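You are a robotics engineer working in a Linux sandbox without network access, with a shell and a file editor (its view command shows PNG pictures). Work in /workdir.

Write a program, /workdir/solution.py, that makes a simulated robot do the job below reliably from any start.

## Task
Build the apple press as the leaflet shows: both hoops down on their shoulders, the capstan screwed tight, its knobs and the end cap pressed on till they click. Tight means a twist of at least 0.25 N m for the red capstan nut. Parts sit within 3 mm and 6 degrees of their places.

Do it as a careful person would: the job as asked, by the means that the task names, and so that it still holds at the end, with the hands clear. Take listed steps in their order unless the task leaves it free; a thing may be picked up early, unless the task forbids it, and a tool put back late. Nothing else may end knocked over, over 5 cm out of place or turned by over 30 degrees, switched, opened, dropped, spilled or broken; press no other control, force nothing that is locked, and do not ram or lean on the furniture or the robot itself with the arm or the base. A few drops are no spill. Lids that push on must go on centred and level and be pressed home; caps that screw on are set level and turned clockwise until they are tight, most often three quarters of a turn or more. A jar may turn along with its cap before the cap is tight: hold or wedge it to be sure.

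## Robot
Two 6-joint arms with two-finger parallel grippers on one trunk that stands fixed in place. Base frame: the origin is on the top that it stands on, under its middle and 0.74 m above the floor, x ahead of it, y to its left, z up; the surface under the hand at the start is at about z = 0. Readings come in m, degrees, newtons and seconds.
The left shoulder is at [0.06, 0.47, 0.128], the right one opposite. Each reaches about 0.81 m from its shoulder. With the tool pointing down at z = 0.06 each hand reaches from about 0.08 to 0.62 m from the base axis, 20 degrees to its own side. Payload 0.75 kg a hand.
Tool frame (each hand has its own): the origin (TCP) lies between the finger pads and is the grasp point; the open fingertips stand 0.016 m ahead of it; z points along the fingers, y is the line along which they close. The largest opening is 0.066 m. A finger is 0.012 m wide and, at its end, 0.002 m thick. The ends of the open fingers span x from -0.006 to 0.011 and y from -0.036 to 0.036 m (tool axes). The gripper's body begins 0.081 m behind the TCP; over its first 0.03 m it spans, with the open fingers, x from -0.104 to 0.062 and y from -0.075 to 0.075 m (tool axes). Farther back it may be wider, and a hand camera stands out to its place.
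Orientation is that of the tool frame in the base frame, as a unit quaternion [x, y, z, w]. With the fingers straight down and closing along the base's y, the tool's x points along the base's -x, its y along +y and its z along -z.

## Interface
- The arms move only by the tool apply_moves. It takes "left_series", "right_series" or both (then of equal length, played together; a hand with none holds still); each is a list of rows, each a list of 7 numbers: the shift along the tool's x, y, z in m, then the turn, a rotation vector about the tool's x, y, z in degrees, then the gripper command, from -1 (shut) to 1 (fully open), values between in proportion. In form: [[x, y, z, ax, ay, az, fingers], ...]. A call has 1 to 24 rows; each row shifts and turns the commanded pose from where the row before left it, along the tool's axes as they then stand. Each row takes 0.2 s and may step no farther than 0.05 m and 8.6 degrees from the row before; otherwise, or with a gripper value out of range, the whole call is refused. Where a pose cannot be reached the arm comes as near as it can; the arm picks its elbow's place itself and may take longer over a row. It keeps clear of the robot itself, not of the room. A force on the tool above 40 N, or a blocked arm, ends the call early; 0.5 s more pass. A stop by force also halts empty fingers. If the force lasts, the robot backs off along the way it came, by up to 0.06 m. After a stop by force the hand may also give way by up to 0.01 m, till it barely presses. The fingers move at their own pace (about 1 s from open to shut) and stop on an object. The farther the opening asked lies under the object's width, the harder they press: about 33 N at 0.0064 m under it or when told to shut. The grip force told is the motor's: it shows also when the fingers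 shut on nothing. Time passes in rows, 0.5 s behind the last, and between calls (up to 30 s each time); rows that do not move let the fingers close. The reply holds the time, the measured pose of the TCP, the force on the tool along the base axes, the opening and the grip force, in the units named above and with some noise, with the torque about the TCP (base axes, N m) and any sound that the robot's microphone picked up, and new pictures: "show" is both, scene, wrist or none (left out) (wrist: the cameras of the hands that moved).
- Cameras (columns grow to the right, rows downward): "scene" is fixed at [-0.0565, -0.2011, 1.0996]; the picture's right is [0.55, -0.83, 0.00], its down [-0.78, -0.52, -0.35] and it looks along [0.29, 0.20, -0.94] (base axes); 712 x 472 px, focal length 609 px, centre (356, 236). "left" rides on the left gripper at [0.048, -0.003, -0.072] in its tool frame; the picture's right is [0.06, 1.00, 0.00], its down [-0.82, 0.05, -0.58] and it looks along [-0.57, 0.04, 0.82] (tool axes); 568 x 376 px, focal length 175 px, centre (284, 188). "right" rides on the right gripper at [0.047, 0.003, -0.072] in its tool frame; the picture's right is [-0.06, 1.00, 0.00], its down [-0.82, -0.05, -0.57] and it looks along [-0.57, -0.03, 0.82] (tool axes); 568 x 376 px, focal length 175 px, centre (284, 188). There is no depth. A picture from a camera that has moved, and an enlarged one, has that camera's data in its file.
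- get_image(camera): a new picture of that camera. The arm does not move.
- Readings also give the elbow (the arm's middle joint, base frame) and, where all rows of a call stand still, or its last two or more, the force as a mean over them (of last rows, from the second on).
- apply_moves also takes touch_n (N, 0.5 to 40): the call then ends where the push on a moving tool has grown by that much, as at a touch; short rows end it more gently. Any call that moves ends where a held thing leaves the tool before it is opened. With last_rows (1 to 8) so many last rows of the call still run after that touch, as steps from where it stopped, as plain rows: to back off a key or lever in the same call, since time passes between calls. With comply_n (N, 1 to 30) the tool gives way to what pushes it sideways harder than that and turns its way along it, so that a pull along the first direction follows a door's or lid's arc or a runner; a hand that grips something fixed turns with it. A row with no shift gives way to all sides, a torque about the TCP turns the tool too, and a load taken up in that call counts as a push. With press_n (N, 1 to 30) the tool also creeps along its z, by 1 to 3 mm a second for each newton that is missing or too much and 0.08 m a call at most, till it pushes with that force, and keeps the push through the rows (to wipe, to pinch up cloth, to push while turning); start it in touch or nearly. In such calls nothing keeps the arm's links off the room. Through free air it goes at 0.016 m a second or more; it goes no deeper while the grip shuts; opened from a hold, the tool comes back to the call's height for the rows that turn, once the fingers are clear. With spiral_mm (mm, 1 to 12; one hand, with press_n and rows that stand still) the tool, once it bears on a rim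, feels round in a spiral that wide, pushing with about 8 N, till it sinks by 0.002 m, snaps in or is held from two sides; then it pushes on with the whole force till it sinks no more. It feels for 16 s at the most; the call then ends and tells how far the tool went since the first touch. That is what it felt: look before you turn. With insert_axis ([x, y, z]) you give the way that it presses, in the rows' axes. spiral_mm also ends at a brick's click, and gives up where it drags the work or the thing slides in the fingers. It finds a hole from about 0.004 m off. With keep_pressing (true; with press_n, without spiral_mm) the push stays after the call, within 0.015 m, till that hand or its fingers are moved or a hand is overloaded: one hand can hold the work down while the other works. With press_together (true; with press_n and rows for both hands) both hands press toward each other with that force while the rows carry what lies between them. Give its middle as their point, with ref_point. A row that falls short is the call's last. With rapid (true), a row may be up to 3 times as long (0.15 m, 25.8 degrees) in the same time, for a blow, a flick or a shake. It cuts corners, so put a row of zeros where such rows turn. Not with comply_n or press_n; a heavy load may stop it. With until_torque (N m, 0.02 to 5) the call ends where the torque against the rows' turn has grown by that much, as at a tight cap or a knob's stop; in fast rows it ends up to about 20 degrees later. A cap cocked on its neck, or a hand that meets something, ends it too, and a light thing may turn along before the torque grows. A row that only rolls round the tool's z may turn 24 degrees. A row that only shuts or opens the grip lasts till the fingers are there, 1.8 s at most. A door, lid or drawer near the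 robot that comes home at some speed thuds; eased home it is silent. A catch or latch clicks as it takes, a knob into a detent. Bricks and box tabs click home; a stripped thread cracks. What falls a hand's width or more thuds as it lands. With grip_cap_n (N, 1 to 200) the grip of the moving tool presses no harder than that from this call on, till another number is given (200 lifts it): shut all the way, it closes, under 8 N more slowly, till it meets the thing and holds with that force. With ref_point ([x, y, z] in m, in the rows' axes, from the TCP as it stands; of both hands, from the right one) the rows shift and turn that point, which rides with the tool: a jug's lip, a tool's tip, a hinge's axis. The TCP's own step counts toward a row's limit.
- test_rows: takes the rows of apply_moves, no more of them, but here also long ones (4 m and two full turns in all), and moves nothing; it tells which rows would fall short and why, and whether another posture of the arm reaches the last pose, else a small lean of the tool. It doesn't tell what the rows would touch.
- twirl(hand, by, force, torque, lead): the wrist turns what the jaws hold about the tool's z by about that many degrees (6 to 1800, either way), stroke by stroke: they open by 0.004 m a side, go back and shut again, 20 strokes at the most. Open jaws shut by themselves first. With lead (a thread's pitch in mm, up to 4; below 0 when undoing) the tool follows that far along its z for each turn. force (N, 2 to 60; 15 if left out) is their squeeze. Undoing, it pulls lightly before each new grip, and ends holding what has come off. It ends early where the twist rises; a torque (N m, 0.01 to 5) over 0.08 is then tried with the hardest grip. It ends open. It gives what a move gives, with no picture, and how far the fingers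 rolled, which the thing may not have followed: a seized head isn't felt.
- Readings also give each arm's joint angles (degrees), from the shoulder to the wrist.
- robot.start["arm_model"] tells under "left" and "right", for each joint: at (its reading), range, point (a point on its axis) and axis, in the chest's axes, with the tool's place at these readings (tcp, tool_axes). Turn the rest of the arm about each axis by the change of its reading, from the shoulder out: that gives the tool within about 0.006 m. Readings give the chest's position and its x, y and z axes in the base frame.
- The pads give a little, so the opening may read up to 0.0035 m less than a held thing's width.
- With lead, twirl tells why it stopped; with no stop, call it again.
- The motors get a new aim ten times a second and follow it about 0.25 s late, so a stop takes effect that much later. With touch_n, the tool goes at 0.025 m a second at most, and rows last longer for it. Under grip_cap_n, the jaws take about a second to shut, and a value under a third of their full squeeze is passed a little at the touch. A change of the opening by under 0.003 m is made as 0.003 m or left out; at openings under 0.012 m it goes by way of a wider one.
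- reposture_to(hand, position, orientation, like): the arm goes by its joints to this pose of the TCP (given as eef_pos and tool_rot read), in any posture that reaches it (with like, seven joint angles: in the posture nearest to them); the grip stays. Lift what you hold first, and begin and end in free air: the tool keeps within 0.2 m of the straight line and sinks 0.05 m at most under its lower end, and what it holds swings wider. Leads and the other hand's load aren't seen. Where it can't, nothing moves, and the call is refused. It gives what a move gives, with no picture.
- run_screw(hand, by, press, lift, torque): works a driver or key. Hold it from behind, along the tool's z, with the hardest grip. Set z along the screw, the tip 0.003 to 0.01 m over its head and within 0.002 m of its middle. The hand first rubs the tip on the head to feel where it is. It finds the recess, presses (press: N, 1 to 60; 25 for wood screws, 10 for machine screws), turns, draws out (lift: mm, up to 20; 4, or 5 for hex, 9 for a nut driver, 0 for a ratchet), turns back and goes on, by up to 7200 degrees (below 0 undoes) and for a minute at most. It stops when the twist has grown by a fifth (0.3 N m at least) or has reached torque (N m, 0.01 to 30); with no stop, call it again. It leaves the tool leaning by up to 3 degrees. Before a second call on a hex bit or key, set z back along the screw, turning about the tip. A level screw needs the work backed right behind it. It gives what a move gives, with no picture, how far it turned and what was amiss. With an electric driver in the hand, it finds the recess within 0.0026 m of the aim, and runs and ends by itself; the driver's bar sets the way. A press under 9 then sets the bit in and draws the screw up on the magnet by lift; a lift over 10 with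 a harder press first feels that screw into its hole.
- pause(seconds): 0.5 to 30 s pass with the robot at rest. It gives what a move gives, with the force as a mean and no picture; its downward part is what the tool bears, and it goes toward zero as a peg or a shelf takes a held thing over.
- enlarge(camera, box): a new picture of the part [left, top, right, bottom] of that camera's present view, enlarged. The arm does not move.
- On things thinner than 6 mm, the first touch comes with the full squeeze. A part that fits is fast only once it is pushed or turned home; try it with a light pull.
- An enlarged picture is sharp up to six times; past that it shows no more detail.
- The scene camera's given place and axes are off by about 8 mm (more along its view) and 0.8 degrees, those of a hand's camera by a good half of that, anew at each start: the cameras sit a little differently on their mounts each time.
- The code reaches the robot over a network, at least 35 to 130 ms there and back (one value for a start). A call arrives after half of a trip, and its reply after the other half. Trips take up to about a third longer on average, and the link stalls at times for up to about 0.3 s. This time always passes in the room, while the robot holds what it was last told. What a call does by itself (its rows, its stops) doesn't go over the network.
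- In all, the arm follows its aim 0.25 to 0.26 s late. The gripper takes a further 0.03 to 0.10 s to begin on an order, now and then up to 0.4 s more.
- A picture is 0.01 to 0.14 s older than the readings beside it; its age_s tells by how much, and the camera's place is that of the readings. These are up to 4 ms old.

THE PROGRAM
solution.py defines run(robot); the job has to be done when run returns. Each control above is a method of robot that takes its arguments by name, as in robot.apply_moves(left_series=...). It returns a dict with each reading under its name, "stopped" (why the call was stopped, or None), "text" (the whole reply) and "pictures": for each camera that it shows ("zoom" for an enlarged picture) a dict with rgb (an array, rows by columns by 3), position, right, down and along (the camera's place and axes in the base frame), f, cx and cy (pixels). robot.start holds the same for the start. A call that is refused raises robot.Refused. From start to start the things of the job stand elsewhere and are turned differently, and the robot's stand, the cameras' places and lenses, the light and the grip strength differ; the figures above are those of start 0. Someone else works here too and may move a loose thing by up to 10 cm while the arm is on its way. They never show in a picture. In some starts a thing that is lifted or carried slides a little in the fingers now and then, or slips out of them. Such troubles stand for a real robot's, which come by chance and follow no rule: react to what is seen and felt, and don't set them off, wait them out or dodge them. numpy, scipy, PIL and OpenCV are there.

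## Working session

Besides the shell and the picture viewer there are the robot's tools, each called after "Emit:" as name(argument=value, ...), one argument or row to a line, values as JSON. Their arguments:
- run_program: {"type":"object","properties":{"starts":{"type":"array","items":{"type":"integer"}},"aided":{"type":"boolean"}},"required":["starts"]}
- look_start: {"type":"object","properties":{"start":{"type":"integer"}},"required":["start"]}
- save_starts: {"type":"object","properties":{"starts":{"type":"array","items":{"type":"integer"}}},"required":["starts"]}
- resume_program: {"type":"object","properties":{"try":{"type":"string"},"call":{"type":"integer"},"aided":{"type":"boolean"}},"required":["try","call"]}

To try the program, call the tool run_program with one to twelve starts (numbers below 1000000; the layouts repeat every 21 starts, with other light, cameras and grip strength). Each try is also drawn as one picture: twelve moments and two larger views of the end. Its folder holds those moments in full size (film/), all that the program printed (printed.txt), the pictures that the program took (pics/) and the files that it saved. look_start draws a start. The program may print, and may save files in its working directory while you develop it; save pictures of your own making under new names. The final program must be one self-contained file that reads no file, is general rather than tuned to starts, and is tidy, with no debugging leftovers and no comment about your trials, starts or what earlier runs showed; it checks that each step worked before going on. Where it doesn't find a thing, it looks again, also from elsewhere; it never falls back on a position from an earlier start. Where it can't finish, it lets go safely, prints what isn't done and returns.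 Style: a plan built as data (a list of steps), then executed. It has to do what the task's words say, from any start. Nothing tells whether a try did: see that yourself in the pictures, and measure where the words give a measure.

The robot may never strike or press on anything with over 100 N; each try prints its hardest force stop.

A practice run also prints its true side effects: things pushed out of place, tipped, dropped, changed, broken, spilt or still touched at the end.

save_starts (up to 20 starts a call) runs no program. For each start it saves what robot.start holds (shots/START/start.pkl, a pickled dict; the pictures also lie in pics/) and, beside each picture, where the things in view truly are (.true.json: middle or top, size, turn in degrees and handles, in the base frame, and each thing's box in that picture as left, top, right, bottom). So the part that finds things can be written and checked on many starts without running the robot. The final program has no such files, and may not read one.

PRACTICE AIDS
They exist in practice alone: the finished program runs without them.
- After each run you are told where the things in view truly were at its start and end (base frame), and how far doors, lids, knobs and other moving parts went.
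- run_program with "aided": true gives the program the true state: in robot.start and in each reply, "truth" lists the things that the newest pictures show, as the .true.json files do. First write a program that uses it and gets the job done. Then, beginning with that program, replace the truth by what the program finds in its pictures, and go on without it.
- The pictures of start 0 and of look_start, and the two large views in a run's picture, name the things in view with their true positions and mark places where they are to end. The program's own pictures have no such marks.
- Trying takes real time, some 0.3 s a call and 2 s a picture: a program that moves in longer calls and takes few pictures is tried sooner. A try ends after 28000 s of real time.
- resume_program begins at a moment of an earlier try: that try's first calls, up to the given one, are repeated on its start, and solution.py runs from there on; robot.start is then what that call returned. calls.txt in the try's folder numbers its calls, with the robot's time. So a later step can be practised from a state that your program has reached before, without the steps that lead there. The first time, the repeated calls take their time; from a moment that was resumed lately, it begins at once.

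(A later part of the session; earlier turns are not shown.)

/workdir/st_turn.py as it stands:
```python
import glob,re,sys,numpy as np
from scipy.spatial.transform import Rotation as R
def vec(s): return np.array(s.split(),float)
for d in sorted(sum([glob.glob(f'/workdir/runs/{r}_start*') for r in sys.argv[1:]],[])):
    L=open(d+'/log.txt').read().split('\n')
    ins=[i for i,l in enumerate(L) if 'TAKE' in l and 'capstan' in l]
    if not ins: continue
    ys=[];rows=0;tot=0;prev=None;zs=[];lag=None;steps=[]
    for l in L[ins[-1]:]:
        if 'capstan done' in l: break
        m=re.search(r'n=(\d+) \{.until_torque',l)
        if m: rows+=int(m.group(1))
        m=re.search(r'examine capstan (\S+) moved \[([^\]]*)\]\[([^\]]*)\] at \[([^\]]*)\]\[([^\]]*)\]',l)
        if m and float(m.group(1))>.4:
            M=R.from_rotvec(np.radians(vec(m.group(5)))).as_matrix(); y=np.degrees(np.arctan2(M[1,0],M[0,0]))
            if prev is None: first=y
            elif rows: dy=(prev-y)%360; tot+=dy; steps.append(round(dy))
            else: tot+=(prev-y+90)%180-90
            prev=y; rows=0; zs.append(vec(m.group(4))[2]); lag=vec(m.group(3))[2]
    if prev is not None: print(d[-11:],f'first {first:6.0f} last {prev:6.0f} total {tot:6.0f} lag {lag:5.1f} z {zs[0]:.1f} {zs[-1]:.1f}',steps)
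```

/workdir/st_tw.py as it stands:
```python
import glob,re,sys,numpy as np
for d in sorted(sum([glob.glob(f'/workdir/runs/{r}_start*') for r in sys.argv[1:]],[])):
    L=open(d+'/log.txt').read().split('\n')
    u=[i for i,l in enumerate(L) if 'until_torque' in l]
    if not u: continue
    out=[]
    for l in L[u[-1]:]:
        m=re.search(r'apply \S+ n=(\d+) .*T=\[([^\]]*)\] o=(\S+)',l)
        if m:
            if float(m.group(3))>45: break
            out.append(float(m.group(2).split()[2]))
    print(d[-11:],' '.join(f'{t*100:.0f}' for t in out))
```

Emit:
run_program(
  starts=[62,63,64,65,66,67,68,69,70,71,72,73],
)

```text
start 62: the program ran to its end; ended at 1591 s after 896 calls; force stops 0; side effects: none; picture: runs/055_start62/film.png
truly, at the start (base frame, m): red press pan middle [0.399, -0.035, 0.086], turned -98.0 degrees; oak stave middle [0.105, 0.149, 0.049], turned -176.0 degrees; oak stave middle [0.189, -0.004, 0.049], turned -65.0 degrees; oak stave middle [0.241, -0.05, 0.049], turned -105.0 degrees; oak stave middle [0.21, 0.061, 0.049], turned -144.0 degrees; oak stave middle [0.244, 0.004, 0.049], turned 100.0 degrees; oak stave middle [0.499, 0.206, 0.049], turned 48.0 degrees; oak stave middle [0.105, 0.315, 0.049], turned -62.0 degrees; oak stave middle [0.157, 0.115, 0.049], turned 92.0 degrees; steel drain plate middle [0.198, -0.166, 0.009], turned -82.0 degrees; black hoop middle [0.309, -0.444, 0.009], turned 170.0 degrees; silver hoop middle [0.515, 0.323, 0.007], turned -6.0 degrees; wooden press plate middle [0.357, -0.246, 0.014], turned -62.0 degrees; round beech block middle [0.358, 0.113, 0.014], turned -80.0 degrees; round beech block middle [0.46, 0.142, 0.014], turned -77.0 degrees; brass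 thrust washer middle [0.48, -0.268, 0.005], turned -146.0 degrees
truly, at the end (base frame, m): red press pan middle [0.399, -0.035, 0.086], turned -98.0 degrees; oak stave middle [0.365, -0.069, 0.075], turned 127.0 degrees; oak stave middle [0.464, -0.043, 0.075], turned -97.0 degrees; oak stave middle [0.443, -0.08, 0.075], turned -143.0 degrees; oak stave middle [0.402, -0.091, 0.075], turned 172.0 degrees; oak stave middle [0.355, -0.028, 0.075], turned 82.0 degrees; oak stave middle [0.417, 0.019, 0.075], turned -8.0 degrees; oak stave middle [0.453, -0.003, 0.075], turned -53.0 degrees; oak stave middle [0.376, 0.008, 0.075], turned 37.0 degrees; steel drain plate middle [0.409, -0.036, 0.035], turned -73.0 degrees; black hoop middle [0.409, -0.037, 0.067], turned 164.0 degrees; silver hoop middle [0.41, -0.035, 0.107], turned -1.0 degrees; wooden press plate middle [0.409, -0.036, 0.058], turned -107.0 degrees; round beech block middle [0.41, -0.036, 0.114], turned -132.0 degrees; round beech block middle [0.409, -0.037, 0.086], turned -130.0 degrees; brass thrust washer middle [0.409, -0.036, 0.132], turned -92.0 degrees
891 BUILT

start 63: the program ran to its end; ended at 1482 s after 811 calls; force stops 0; side effects: none; picture: runs/055_start63/film.png
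truly, at the start (base frame, m): red press pan middle [0.336, -0.022, 0.086], turned -89.0 degrees; oak stave middle [0.291, 0.377, 0.049], turned -13.0 degrees; oak stave middle [0.496, 0.287, 0.049], turned 32.0 degrees; oak stave middle [0.088, 0.23, 0.049], turned -15.0 degrees; oak stave middle [0.067, 0.296, 0.049], turned -106.0 degrees; oak stave middle [0.506, 0.059, 0.049], turned -46.0 degrees; oak stave middle [0.443, 0.222, 0.049], turned 20.0 degrees; oak stave middle [0.437, 0.367, 0.049], turned -173.0 degrees; oak stave middle [0.089, 0.177, 0.049], turned 21.0 degrees; steel drain plate middle [0.392, -0.188, 0.009], turned -73.0 degrees; black hoop middle [0.193, -0.344, 0.009], turned -8.0 degrees; silver hoop middle [0.601, 0.279, 0.007], turned 2.0 degrees; wooden press plate middle [0.164, 0.034, 0.014], turned -90.0 degrees; round beech block middle [0.399, 0.153, 0.014], turned -130.0 degrees; round beech block middle [0.52, 0.153, 0.014], turned 174.0 degrees; brass thrust washer middle [0.316, -0.402, 0.005], turned -103.0 degrees
truly, at the end (base frame, m): red press pan middle [0.337, -0.022, 0.086], turned -89.0 degrees; oak stave middle [0.387, -0.06, 0.075], turned -134.0 degrees; oak stave middle [0.403, -0.021, 0.075], turned -89.0 degrees; oak stave middle [0.292, -0.022, 0.075], turned 91.0 degrees; oak stave middle [0.386, 0.018, 0.075], turned -44.0 degrees; oak stave middle [0.347, 0.033, 0.075], turned 1.0 degrees; oak stave middle [0.308, -0.061, 0.075], turned 136.0 degrees; oak stave middle [0.308, 0.017, 0.075], turned 46.0 degrees; oak stave middle [0.347, -0.077, 0.075], turned -180.0 degrees; steel drain plate middle [0.346, -0.022, 0.035], turned -11.0 degrees; black hoop middle [0.348, -0.022, 0.067], turned -51.0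 degrees; silver hoop middle [0.348, -0.021, 0.107], turned 14.0 degrees; wooden press plate middle [0.347, -0.022, 0.058], turned -120.0 degrees; round beech block middle [0.347, -0.022, 0.114], turned -150.0 degrees; round beech block middle [0.347, -0.021, 0.086], turned 120.0 degrees; brass thrust washer middle [0.347, -0.022, 0.132], turned -121.0 degrees
806 BUILT

start 64: the program ran to its end; ended at 1573 s after 871 calls; force stops 0; side effects: none; picture: runs/055_start64/film.png
truly, at the start (base frame, m): red press pan middle [0.345, -0.04, 0.086], turned -90.0 degrees; oak stave middle [0.548, 0.325, 0.049], turned -148.0 degrees; oak stave middle [0.364, 0.126, 0.049], turned -125.0 degrees; oak stave middle [0.121, 0.12, 0.049], turned 62.0 degrees; oak stave middle [0.45, -0.113, 0.016], turned 159.0 degrees; oak stave middle [0.354, 0.409, 0.049], turned -1.0 degrees; oak stave middle [0.261, 0.237, 0.057], turned -122.0 degrees; oak stave middle [0.158, -0.114, 0.049], turned -174.0 degrees; oak stave middle [0.125, 0.266, 0.049], turned 2.0 degrees; steel drain plate middle [0.147, -0.208, 0.009], turned 159.0 degrees; black hoop middle [0.292, -0.431, 0.009], turned -42.0 degrees; silver hoop middle [0.407, 0.243, 0.007], turned -97.0 degrees; wooden press plate middle [0.401, -0.207, 0.014], turned -87.0 degrees; round beech block middle [0.051, 0.132, 0.014], turned -35.0 degrees; round beech block middle [0.522, -0.004, 0.014], turned -178.0 degrees; brass thrust washer middle [0.51, -0.078, 0.005], turned -17.0 degrees
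truly, at the end (base frame, m): red press pan middle [0.345, -0.04, 0.086], turned -90.0 degrees; oak stave middle [0.3, -0.04, 0.075], turned 90.0 degrees; oak stave middle [0.394, -0.08, 0.075], turned -136.0 degrees; oak stave middle [0.316, -0.001, 0.075], turned 44.0 degrees; oak stave middle [0.394, -0.001, 0.075], turned -45.0 degrees; oak stave middle [0.355, 0.015, 0.075], turned 0.0 degrees; oak stave middle [0.41, -0.04, 0.075], turned -90.0 degrees; oak stave middle [0.354, -0.095, 0.075], turned 180.0 degrees; oak stave middle [0.315, -0.079, 0.075], turned 135.0 degrees; steel drain plate middle [0.355, -0.041, 0.035], turned 87.0 degrees; black hoop middle [0.355, -0.039, 0.067], turned -46.0 degrees; silver hoop middle [0.354, -0.041, 0.107], turned -174.0 degrees; wooden press plate middle [0.355, -0.04, 0.058], turned -117.0 degrees; round beech block middle [0.355, -0.039, 0.086], turned -115.0 degrees; round beech block middle [0.355, -0.041, 0.114], turned -179.0 degrees; brass thrust washer middle [0.355, -0.041, 0.132], turned -18.0 degrees
866 BUILT

start 65: the program ran to its end; ended at 1557 s after 863 calls; force stops 0; side effects: none; picture: runs/055_start65/film.png
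truly, at the start (base frame, m): red press pan middle [0.345, 0.06, 0.086], turned -90.0 degrees; oak stave middle [0.341, 0.466, 0.049], turned -133.0 degrees; oak stave middle [0.423, 0.41, 0.049], turned 31.0 degrees; oak stave middle [0.522, 0.177, 0.049], turned -155.0 degrees; oak stave middle [0.191, 0.078, 0.049], turned -27.0 degrees; oak stave middle [0.061, 0.222, 0.049], turned 118.0 degrees; oak stave middle [0.218, 0.498, 0.049], turned 41.0 degrees; oak stave middle [0.09, 0.0, 0.049], turned 117.0 degrees; oak stave middle [0.357, 0.342, 0.049], turned -180.0 degrees; steel drain plate middle [0.217, -0.116, 0.009], turned -72.0 degrees; black hoop middle [0.307, -0.354, 0.009], turned -143.0 degrees; silver hoop middle [0.46, 0.279, 0.007], turned 83.0 degrees; wooden press plate middle [0.375, -0.191, 0.014], turned 109.0 degrees; round beech block middle [0.141, 0.177, 0.014], turned 33.0 degrees; round beech block middle [0.517, 0.002, 0.014], turned -174.0 degrees; brass thrust washer middle [0.333, -0.074, 0.005], turned -32.0 degrees
truly, at the end (base frame, m): red press pan middle [0.345, 0.06, 0.086], turned -90.0 degrees; oak stave middle [0.394, 0.099, 0.075], turned -45.0 degrees; oak stave middle [0.41, 0.06, 0.075], turned -91.0 degrees; oak stave middle [0.316, 0.021, 0.075], turned 135.0 degrees; oak stave middle [0.394, 0.021, 0.075], turned -135.0 degrees; oak stave middle [0.355, 0.005, 0.075], turned 180.0 degrees; oak stave middle [0.355, 0.115, 0.075], turned 0.0 degrees; oak stave middle [0.316, 0.099, 0.075], turned 45.0 degrees; oak stave middle [0.3, 0.06, 0.075], turned 90.0 degrees; steel drain plate middle [0.355, 0.06, 0.035], turned -105.0 degrees; black hoop middle [0.355, 0.061, 0.067], turned -158.0 degrees; silver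 hoop middle [0.355, 0.059, 0.107], turned 82.0 degrees; wooden press plate middle [0.356, 0.06, 0.058], turned -156.0 degrees; round beech block middle [0.355, 0.059, 0.086], turned 59.0 degrees; round beech block middle [0.356, 0.06, 0.114], turned 179.0 degrees; brass thrust washer middle [0.355, 0.059, 0.132], turned -71.0 degrees
858 BUILT

start 66: the program ran to its end; ended at 1688 s after 954 calls; force stops 0; side effects: none; picture: runs/055_start66/film.png
truly, at the start (base frame, m): red press pan middle [0.353, 0.02, 0.086], turned -87.0 degrees; oak stave middle [0.449, 0.16, 0.049], turned -39.0 degrees; oak stave middle [0.206, 0.086, 0.049], turned 49.0 degrees; oak stave middle [0.134, 0.113, 0.049], turned -152.0 degrees; oak stave middle [0.141, -0.143, 0.049], turned -85.0 degrees; oak stave middle [0.498, 0.203, 0.049], turned 85.0 degrees; oak stave middle [0.46, 0.26, 0.049], turned -93.0 degrees; oak stave middle [0.069, 0.149, 0.049], turned 82.0 degrees; oak stave middle [0.405, 0.27, 0.049], turned -77.0 degrees; steel drain plate middle [0.113, -0.017, 0.009], turned 20.0 degrees; black hoop middle [0.213, -0.32, 0.009], turned 162.0 degrees; silver hoop middle [0.445, 0.399, 0.007], turned -40.0 degrees; wooden press plate middle [0.435, -0.14, 0.014], turned -85.0 degrees; round beech block middle [0.37, 0.164, 0.014], turned -81.0 degrees; round beech block middle [0.504, 0.042, 0.014], turned -82.0 degrees; brass thrust washer middle [0.142, -0.201, 0.005], turned 88.0 degrees
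truly, at the end (base frame, m): red press pan middle [0.353, 0.02, 0.086], turned -88.0 degrees; oak stave middle [0.4, 0.061, 0.075], turned -43.0 degrees; oak stave middle [0.308, 0.018, 0.075], turned 92.0 degrees; oak stave middle [0.403, -0.017, 0.075], turned -133.0 degrees; oak stave middle [0.365, -0.035, 0.075], turned -177.0 degrees; oak stave middle [0.326, -0.02, 0.075], turned 137.0 degrees; oak stave middle [0.418, 0.023, 0.075], turned -87.0 degrees; oak stave middle [0.322, 0.058, 0.075], turned 47.0 degrees; oak stave middle [0.36, 0.076, 0.075], turned 2.0 degrees; steel drain plate middle [0.364, 0.021, 0.035], turned 82.0 degrees; black hoop middle [0.364, 0.021, 0.067], turned 123.0 degrees; silver hoop middle [0.362, 0.02, 0.107], turned -125.0 degrees; wooden press plate middle [0.363, 0.02, 0.058], turned -82.0 degrees; round beech block middle [0.363, 0.021, 0.086], turned -68.0 degrees; round beech block middle [0.363, 0.02, 0.114], turned -18.0 degrees; brass thrust washer middle [0.362, 0.02, 0.132], turned 134.0 degrees
949 BUILT

start 67: the program ran to its end; ended at 1651 s after 893 calls; force stops 0; side effects: none; picture: runs/055_start67/film.png
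truly, at the start (base frame, m): red press pan middle [0.345, 0.01, 0.086], turned -90.0 degrees; oak stave middle [0.022, 0.102, 0.049], turned -141.0 degrees; oak stave middle [0.436, 0.432, 0.049], turned 138.0 degrees; oak stave middle [0.15, -0.025, 0.049], turned 89.0 degrees; oak stave middle [0.206, 0.067, 0.049], turned 64.0 degrees; oak stave middle [0.115, 0.072, 0.049], turned 31.0 degrees; oak stave middle [0.435, 0.196, 0.049], turned -164.0 degrees; oak stave middle [0.109, 0.123, 0.049], turned -141.0 degrees; steel drain plate middle [0.435, -0.23, 0.009], turned -96.0 degrees; black hoop middle [0.163, -0.301, 0.009], turned 145.0 degrees; silver hoop middle [0.427, 0.301, 0.007], turned -92.0 degrees; wooden press plate middle [0.312, -0.159, 0.014], turned 3.0 degrees; round beech block middle [0.343, 0.442, 0.014], turned 85.0 degrees; round beech block middle [0.493, -0.052, 0.014], turned -20.0 degrees; brass thrust washer middle [0.491, 0.2, 0.005], turned -7.0 degrees; red capstan nut middle [0.523, -0.378, 0.016], turned 142.0 degrees
truly, at the end (base frame, m): red press pan middle [0.345, 0.01, 0.086], turned -90.0 degrees; oak stave middle [0.355, 0.065, 0.075], turned 0.0 degrees; oak stave middle [0.394, 0.049, 0.075], turned -45.0 degrees; oak stave middle [0.3, 0.01, 0.075], turned 90.0 degrees; oak stave middle [0.316, 0.049, 0.075], turned 45.0 degrees; oak stave middle [0.41, 0.01, 0.075], turned -90.0 degrees; oak stave middle [0.354, -0.045, 0.075], turned 180.0 degrees; oak stave middle [0.316, -0.029, 0.075], turned 135.0 degrees; oak stave middle [0.394, -0.029, 0.075], turned -135.0 degrees; steel drain plate middle [0.355, 0.01, 0.035], turned -36.0 degrees; black hoop middle [0.354, 0.01, 0.067], turned -172.0 degrees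; silver hoop middle [0.354, 0.009, 0.107], turned -120.0 degrees; wooden press plate middle [0.355, 0.01, 0.058], turned -46.0 degrees; round beech block middle [0.355, 0.01, 0.114], turned -6.0 degrees; round beech block middle [0.356, 0.009, 0.086], turned -26.0 degrees; brass thrust washer middle [0.355, 0.01, 0.132], turned -61.0 degrees
888 BUILT

start 68: the program ran to its end; ended at 1492 s after 771 calls; force stops 0; side effects: none; picture: runs/055_start68/film.png
truly, at the start (base frame, m): red press pan middle [0.351, 0.061, 0.086], turned -91.0 degrees; oak stave middle [0.066, 0.17, 0.049], turned -60.0 degrees; oak stave middle [0.458, 0.472, 0.049], turned 52.0 degrees; oak stave middle [0.219, 0.27, 0.057], turned -90.0 degrees; oak stave middle [0.133, 0.265, 0.049], turned -114.0 degrees; oak stave middle [0.267, 0.495, 0.049], turned -50.0 degrees; oak stave middle [0.415, 0.22, 0.049], turned -7.0 degrees; oak stave middle [0.36, 0.201, 0.049], turned -160.0 degrees; oak stave middle [0.349, 0.485, 0.049], turned 44.0 degrees; steel drain plate middle [0.136, -0.069, 0.009], turned -33.0 degrees; black hoop middle [0.226, -0.354, 0.009], turned -92.0 degrees; silver hoop middle [0.428, 0.348, 0.007], turned -92.0 degrees; wooden press plate middle [0.27, -0.166, 0.014], turned 86.0 degrees; round beech block middle [0.032, 0.305, 0.014], turned 45.0 degrees; round beech block middle [0.495, 0.161, 0.014], turned -94.0 degrees; brass thrust washer middle [0.478, -0.119, 0.005], turned -126.0 degrees
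truly, at the end (base frame, m): red press pan middle [0.351, 0.061, 0.086], turned -91.0 degrees; oak stave middle [0.4, 0.021, 0.075], turned -136.0 degrees; oak stave middle [0.321, 0.023, 0.075], turned 134.0 degrees; oak stave middle [0.323, 0.101, 0.075], turned 44.0 degrees; oak stave middle [0.417, 0.06, 0.075], turned -91.0 degrees; oak stave middle [0.306, 0.062, 0.075], turned 89.0 degrees; oak stave middle [0.362, 0.117, 0.075], turned -1.0 degrees; oak stave middle [0.36, 0.006, 0.075], turned 179.0 degrees; oak stave middle [0.4, 0.1, 0.075], turned -46.0 degrees; steel drain plate middle [0.361, 0.061, 0.035], turned 25.0 degrees; black hoop middle [0.361, 0.062, 0.067], turned -15.0 degrees; silver hoop middle [0.36, 0.061, 0.107], turned -165.0 degrees; wooden press plate middle [0.362, 0.061, 0.058], turned 116.0 degrees; round beech block middle [0.361, 0.061, 0.114], turned 13.0 degrees; round beech block middle [0.361, 0.062, 0.086], turned -138.0 degrees; brass thrust washer middle [0.362, 0.062, 0.132], turned -66.0 degrees
766 BUILT

start 69: the program ran to its end; ended at 1523 s after 811 calls; force stops 0; side effects: none; picture: runs/055_start69/film.png
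truly, at the start (base frame, m): red press pan middle [0.245, -0.04, 0.086], turned -90.0 degrees; oak stave middle [-0.051, 0.302, 0.049], turned -18.0 degrees; oak stave middle [0.04, 0.267, 0.049], turned -88.0 degrees; oak stave middle [0.055, 0.176, 0.049], turned -70.0 degrees; oak stave middle [0.263, 0.12, 0.049], turned -153.0 degrees; oak stave middle [0.308, 0.174, 0.049], turned 66.0 degrees; oak stave middle [0.153, 0.254, 0.057], turned -72.0 degrees; oak stave middle [0.406, 0.058, 0.049], turned 126.0 degrees; oak stave middle [0.409, -0.112, 0.049], turned -97.0 degrees; steel drain plate middle [0.145, -0.208, 0.009], turned -86.0 degrees; black hoop middle [0.265, -0.354, 0.009], turned 67.0 degrees; silver hoop middle [0.44, 0.287, 0.007], turned 37.0 degrees; wooden press plate middle [0.3, -0.204, 0.014], turned -86.0 degrees; round beech block middle [0.212, 0.349, 0.014], turned 116.0 degrees; round beech block middle [0.338, 0.101, 0.014], turned 140.0 degrees; brass thrust washer middle [0.1, -0.109, 0.005], turned 82.0 degrees
truly, at the end (base frame, m): red press pan middle [0.245, -0.04, 0.086], turned -90.0 degrees; oak stave middle [0.2, -0.04, 0.075], turned 90.0 degrees; oak stave middle [0.255, 0.016, 0.075], turned 0.0 degrees; oak stave middle [0.255, -0.095, 0.075], turned 179.0 degrees; oak stave middle [0.294, -0.001, 0.075], turned -45.0 degrees; oak stave middle [0.216, -0.079, 0.075], turned 135.0 degrees; oak stave middle [0.31, -0.04, 0.075], turned -90.0 degrees; oak stave middle [0.216, -0.001, 0.075], turned 45.0 degrees; oak stave middle [0.294, -0.079, 0.075], turned -135.0 degrees; steel drain plate middle [0.255, -0.04, 0.035], turned -142.0 degrees; black hoop middle [0.255, -0.039, 0.067], turned 52.0 degrees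; silver hoop middle [0.254, -0.04, 0.107], turned -7.0 degrees; wooden press plate middle [0.255, -0.039, 0.058], turned -101.0 degrees; round beech block middle [0.254, -0.04, 0.114], turned -170.0 degrees; round beech block middle [0.255, -0.04, 0.086], turned 72.0 degrees; brass thrust washer middle [0.255, -0.04, 0.132], turned 87.0 degrees
806 BUILT

start 70: the program ran to its end; ended at 1414 s after 799 calls; force stops 0; side effects: none; picture: runs/055_start70/film.png
truly, at the start (base frame, m): red press pan middle [0.357, -0.041, 0.086], turned -91.0 degrees; oak stave middle [0.158, 0.172, 0.049], turned -149.0 degrees; oak stave middle [0.114, 0.245, 0.049], turned 86.0 degrees; oak stave middle [0.137, -0.069, 0.049], turned 171.0 degrees; oak stave middle [0.069, 0.287, 0.049], turned 1.0 degrees; oak stave middle [0.424, 0.134, 0.049], turned -76.0 degrees; oak stave middle [0.007, 0.102, 0.049], turned 80.0 degrees; oak stave middle [0.17, 0.237, 0.049], turned 178.0 degrees; oak stave middle [0.213, -0.05, 0.049], turned -140.0 degrees; steel drain plate middle [0.123, 0.091, 0.009], turned -3.0 degrees; black hoop middle [0.271, -0.44, 0.009], turned 125.0 degrees; silver hoop middle [0.525, 0.258, 0.007], turned -2.0 degrees; wooden press plate middle [0.347, -0.229, 0.014], turned -88.0 degrees; round beech block middle [0.356, 0.14, 0.014], turned -80.0 degrees; round beech block middle [0.505, 0.106, 0.014], turned 136.0 degrees; brass thrust washer middle [0.201, -0.244, 0.005], turned 128.0 degrees
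truly, at the end (base frame, m): red press pan middle [0.357, -0.041, 0.086], turned -91.0 degrees; oak stave middle [0.369, 0.014, 0.075], turned -1.0 degrees; oak stave middle [0.329, -0.001, 0.075], turned 43.0 degrees; oak stave middle [0.406, -0.081, 0.075], turned -137.0 degrees; oak stave middle [0.408, -0.003, 0.075], turned -46.0 degrees; oak stave middle [0.423, -0.042, 0.075], turned -91.0 degrees; oak stave middle [0.312, -0.04, 0.075], turned 89.0 degrees; oak stave middle [0.328, -0.079, 0.075], turned 134.0 degrees; oak stave middle [0.366, -0.097, 0.075], turned 179.0 degrees; black hoop middle [0.368, -0.041, 0.067], turned 125.0 degrees; silver hoop middle [0.368, -0.04, 0.107], turned 13.0 degrees; wooden press plate middle [0.367, -0.042, 0.058], turned -121.0 degrees; round beech block middle [0.368, -0.041, 0.114], turned -123.0 degrees; round beech block middle [0.368, -0.041, 0.086], turned 107.0 degrees; brass thrust washer middle [0.368, -0.041, 0.132], turned 94.0 degrees; red capstan nut middle [0.368, -0.041, 0.153], turned -152.0 degrees
794 BUILT

start 71: the program ran to its end; ended at 1608 s after 912 calls; force stops 0; side effects: none; picture: runs/055_start71/film.png
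truly, at the start (base frame, m): red press pan middle [0.354, -0.038, 0.086], turned -87.0 degrees; oak stave middle [0.093, 0.292, 0.049], turned 178.0 degrees; oak stave middle [0.504, 0.085, 0.049], turned -107.0 degrees; oak stave middle [0.128, 0.025, 0.049], turned 130.0 degrees; oak stave middle [0.161, 0.169, 0.049], turned 5.0 degrees; oak stave middle [0.042, 0.17, 0.049], turned -79.0 degrees; oak stave middle [0.522, -0.024, 0.049], turned 68.0 degrees; oak stave middle [0.291, 0.17, 0.057], turned -90.0 degrees; oak stave middle [0.083, 0.239, 0.049], turned 52.0 degrees; steel drain plate middle [0.477, -0.256, 0.009], turned 93.0 degrees; black hoop middle [0.352, -0.376, 0.009], turned -89.0 degrees; silver hoop middle [0.471, 0.3, 0.007], turned -96.0 degrees; wooden press plate middle [0.333, -0.244, 0.014], turned -81.0 degrees; round beech block middle [0.418, 0.109, 0.014], turned 100.0 degrees; round beech block middle [0.516, 0.185, 0.014], turned -94.0 degrees; brass thrust washer middle [0.183, -0.128, 0.005], turned -69.0 degrees
truly, at the end (base frame, m): red press pan middle [0.354, -0.038, 0.086], turned -87.0 degrees; oak stave middle [0.327, -0.078, 0.075], turned 138.0 degrees; oak stave middle [0.42, -0.034, 0.075], turned -87.0 degrees; oak stave middle [0.405, -0.074, 0.075], turned -132.0 degrees; oak stave middle [0.401, 0.004, 0.075], turned -42.0 degrees; oak stave middle [0.367, -0.092, 0.075], turned -177.0 degrees; oak stave middle [0.323, 0.0, 0.075], turned 48.0 degrees; oak stave middle [0.361, 0.018, 0.075], turned 3.0 degrees; oak stave middle [0.309, -0.04, 0.075], turned 93.0 degrees; steel drain plate middle [0.363, -0.037, 0.035], turned 108.0 degrees; black hoop middle [0.364, -0.037, 0.067], turned -106.0 degrees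; silver hoop middle [0.364, -0.036, 0.107], turned -64.0 degrees; wooden press plate middle [0.364, -0.036, 0.058], turned -79.0 degrees; round beech block middle [0.363, -0.036, 0.114], turned 60.0 degrees; round beech block middle [0.364, -0.037, 0.086], turned -60.0 degrees; brass thrust washer middle [0.364, -0.037, 0.132], turned -118.0 degrees
506 washer: the washer slipped out of the fingers
541 washer: the washer slipped out of the fingers
907 BUILT

start 72: the program ran to its end; ended at 1533 s after 810 calls; force stops 0; side effects: none; picture: runs/055_start72/film.png
truly, at the start (base frame, m): red press pan middle [0.346, 0.075, 0.086], turned -88.0 degrees; oak stave middle [0.098, 0.149, 0.049], turned -129.0 degrees; oak stave middle [0.194, -0.003, 0.049], turned -161.0 degrees; oak stave middle [0.057, 0.229, 0.049], turned 162.0 degrees; oak stave middle [0.156, 0.242, 0.049], turned 4.0 degrees; oak stave middle [0.152, 0.111, 0.049], turned 164.0 degrees; oak stave middle [0.441, 0.25, 0.049], turned 71.0 degrees; oak stave middle [0.37, 0.404, 0.049], turned 56.0 degrees; oak stave middle [0.213, 0.079, 0.049], turned 83.0 degrees; steel drain plate middle [0.174, -0.113, 0.009], turned -71.0 degrees; black hoop middle [0.151, -0.27, 0.009], turned 113.0 degrees; silver hoop middle [0.516, 0.451, 0.007], turned 127.0 degrees; wooden press plate middle [0.469, -0.276, 0.014], turned -59.0 degrees; round beech block middle [0.361, 0.232, 0.014], turned -100.0 degrees; round beech block middle [0.506, 0.245, 0.014], turned 57.0 degrees; brass thrust washer middle [0.42, -0.148, 0.005], turned 61.0 degrees
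truly, at the end (base frame, m): red press pan middle [0.346, 0.075, 0.086], turned -88.0 degrees; oak stave middle [0.396, 0.037, 0.075], turned -134.0 degrees; oak stave middle [0.358, 0.02, 0.075], turned -179.0 degrees; oak stave middle [0.318, 0.035, 0.075], turned 136.0 degrees; oak stave middle [0.411, 0.077, 0.075], turned -89.0 degrees; oak stave middle [0.301, 0.073, 0.075], turned 92.0 degrees; oak stave middle [0.394, 0.116, 0.075], turned -43.0 degrees; oak stave middle [0.355, 0.131, 0.075], turned 2.0 degrees; oak stave middle [0.316, 0.113, 0.075], turned 46.0 degrees; steel drain plate middle [0.356, 0.075, 0.035], turned 14.0 degrees; black hoop middle [0.357, 0.076, 0.067], turned 173.0 degrees; silver hoop middle [0.356, 0.074, 0.107], turned 69.0 degrees; wooden press plate middle [0.356, 0.075, 0.058], turned 26.0 degrees; round beech block middle [0.356, 0.075, 0.114], turned -146.0 degrees; round beech block middle [0.357, 0.076, 0.086], turned 8.0 degrees; brass thrust washer middle [0.357, 0.076, 0.132], turned 125.0 degrees
517 capstan: the capstan slipped out of the fingers
805 BUILT

start 73: the program ran to its end; ended at 1608 s after 920 calls; force stops 0; side effects: none; picture: runs/055_start73/film.png
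truly, at the start (base frame, m): red press pan middle [0.406, 0.067, 0.086], turned -99.0 degrees; oak stave middle [0.098, 0.321, 0.049], turned 61.0 degrees; oak stave middle [0.304, 0.477, 0.049], turned 88.0 degrees; oak stave middle [0.18, 0.148, 0.049], turned -51.0 degrees; oak stave middle [0.242, 0.423, 0.057], turned -79.0 degrees; oak stave middle [0.242, 0.023, 0.049], turned -130.0 degrees; oak stave middle [0.243, 0.17, 0.049], turned 97.0 degrees; oak stave middle [0.239, 0.102, 0.049], turned -60.0 degrees; steel drain plate middle [0.113, 0.005, 0.009], turned -74.0 degrees; black hoop middle [0.184, -0.304, 0.009], turned -147.0 degrees; silver hoop middle [0.388, 0.305, 0.007], turned -90.0 degrees; wooden press plate middle [0.459, -0.272, 0.014], turned 121.0 degrees; round beech block middle [0.398, -0.099, 0.014], turned -37.0 degrees; round beech block middle [0.505, 0.262, 0.014], turned -87.0 degrees; brass thrust washer middle [0.197, -0.041, 0.005], turned 178.0 degrees; red capstan nut middle [0.33, -0.225, 0.016], turned -86.0 degrees
truly, at the end (base frame, m): red press pan middle [0.406, 0.067, 0.086], turned -99.0 degrees; oak stave middle [0.371, 0.033, 0.075], turned 125.0 degrees; oak stave middle [0.407, 0.01, 0.075], turned 171.0 degrees; oak stave middle [0.384, 0.11, 0.075], turned 35.0 degrees; oak stave middle [0.461, 0.097, 0.075], turned -54.0 degrees; oak stave middle [0.471, 0.056, 0.075], turned -100.0 degrees; oak stave middle [0.448, 0.02, 0.075], turned -145.0 degrees; oak stave middle [0.361, 0.074, 0.075], turned 80.0 degrees; oak stave middle [0.425, 0.119, 0.075], turned -9.0 degrees; steel drain plate middle [0.416, 0.065, 0.035], turned 8.0 degrees; black hoop middle [0.416, 0.065, 0.067], turned 147.0 degrees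; silver hoop middle [0.416, 0.064, 0.107], turned -145.0 degrees; wooden press plate middle [0.416, 0.065, 0.058], turned 82.0 degrees; round beech block middle [0.417, 0.064, 0.114], turned -89.0 degrees; round beech block middle [0.416, 0.065, 0.086], turned -141.0 degrees; brass thrust washer middle [0.416, 0.064, 0.132], turned -143.0 degrees
915 BUILT
```

```bash
cd /workdir; python3 st_turn.py 055 | cut -c1-160; python3 st_tw.py 055 | cut -c1-170; cat endm.py; python3 endm.py 055
```

```text
055_start62 first     60 last     15 total   2205 lag  17.1 z 148.6 137.2 [106, 157, 148, 107, 129, 156, 149, 106, 129, 156, 146, 120, 106, 148, 107, 112, 122]
055_start63 first     60 last     15 total   2205 lag  17.7 z 148.3 136.6 [128, 173, 157, 173, 179, 165, 171, 178, 151, 307, 151, 180, 91]
055_start64 first     60 last     15 total   2205 lag  55.7 z 149.3 136.9 [320, 225, 321, 195, 189, 188, 180, 171, 179, 186, 52]
055_start65 first     76 last     29 total   2206 lag  16.6 z 147.5 136.3 [315, 301, 232, 322, 227, 315, 216, 279]
055_start66 first     60 last     14 total   2205 lag  84.7 z 147.6 136.5 [98, 142, 163, 166, 163, 83, 142, 157, 156, 91, 134, 157, 156, 90, 141, 137, 30]
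055_start67 first     60 last     14 total   2206 lag  32.5 z 147.8 137.3 [97, 140, 166, 157, 164, 90, 149, 158, 164, 157, 90, 149, 165, 155, 163, 40]
055_start68 first     60 last     15 total   2204 lag  16.2 z 147.1 136.5 [292, 321, 218, 321, 217, 322, 224, 289]
055_start69 first   -104 last   -149 total   2205 lag  32.9 z 146.6 136.9 [188, 322, 218, 322, 218, 321, 218, 318, 80]
055_start70 first     75 last     28 total   2207 lag  11.3 z 147.2 137.2 [143, 174, 156, 172, 171, 179, 179, 179, 179, 179, 179, 182, 133]
055_start71 first     75 last     30 total   2205 lag  16.2 z 147.3 137.2 [143, 173, 158, 165, 163, 125, 111, 160, 165, 171, 172, 178, 125, 196]
055_start72 first    -99 last   -143 total   2205 lag  17.6 z 147.8 136.4 [315, 322, 217, 321, 226, 322, 216, 265]
055_start73 first    -30 last    -74 total   2204 lag  15.4 z 147.5 137.7 [154, 60, 157, 146, 52, 157, 156, 32, 153, 37, 165, 162, 37, 164, 154, 45, 156, 154, 3
055_start62 7 53 57 66 63 88 88 98 111 107 119 127 119 103 139 151 151 152 72
055_start63 25 69 97 123 125 134 150 152 159 173 54
055_start64 -40 29 56 61 59 56 59 53 51 50 47 38 45 35 39 33 30 25 27 25 22 21 18 15 9 14 21 66 73 87 89 94 104 112 121 126 138 144 160 128 168 26
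055_start65 -11 42 75 82 87 91 95 109 118 133 135 146 161 161 166 26
055_start66 -38 45 61 74 71 80 89 104 78 114 120 131 135 140 144 152 117 118 129 126 46 67 72 77 74 67 70 69 23 14 2 -5 2 10 14 19 19 26 32 30 33 40 33 37 35 -1 2 8 11 6 
055_start67 -11 55 55 55 62 65 65 56 54 56 45 44 47 40 40 39 36 37 31 27 26 23 18 17 5 27 53 66 80 80 90 83 103 125 82 134 140 151 148 164 29
055_start68 -23 35 77 90 98 105 114 118 133 137 139 152 166 36
055_start69 -37 45 59 57 67 71 60 63 60 59 46 56 50 49 37 36 41 42 32 33 29 28 27 21 19 13 11 36 55 89 88 96 107 116 121 131 140 153 163 171 -2
055_start70 -4 40 62 69 73 81 87 85 101 99 95 118 131 135 153 153 158 166 61
055_start71 9 47 59 66 72 83 82 93 104 111 120 127 131 139 151 152 168 63
055_start72 1 42 63 71 76 82 89 97 107 113 120 133 136 152 161 167 26
055_start73 -7 53 64 63 75 83 84 91 98 102 115 119 128 137 145 149 152 66
import glob,cv2,numpy as np,sys,json
# end frames (cropped round the press) and the last hand picture of each try of a run
tiles=[]
for d in sorted(glob.glob(f'runs/{sys.argv[1]}_start*')):
    im=cv2.imread(sorted(glob.glob(d+'/film/*.png'))[-1]); f=np.log(im.astype(np.float32)+4)
    red=((f[...,2]-f[...,1]>.6)&(f[...,0]-f[...,1]>-.15)).astype(np.float32); red[:,int(.8*im.shape[1]):]=0; red[int(.8*im.shape[0]):]=0
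    x,y=cv2.minMaxLoc(cv2.GaussianBlur(red,(0,0),22))[3]; h=62
    a=cv2.resize(cv2.getRectSubPix(im,(2*h,2*h),(x,y-12)),(260,260),interpolation=cv2.INTER_CUBIC)
    b=cv2.imread(sorted(glob.glob(d+'/pics/*zoom.png'),key=lambda s:int(s.split('/')[-1].split('_')[0]))[-1]); H,W=b.shape[:2]
    b=cv2.resize(b[:,(W-H)//2:(W+H)//2],(260,260),interpolation=cv2.INTER_AREA)
    t=np.hstack([a,b]); cv2.putText(t,d.split('_')[-1],(4,16),0,.6,(0,255,255),2); tiles.append(t)
while len(tiles)%3: tiles.append(0*tiles[0])
cv2.imwrite('/tmp/end.png',np.vstack([np.hstack(tiles[i:i+3]) for i in range(0,len(tiles),3)]))
```

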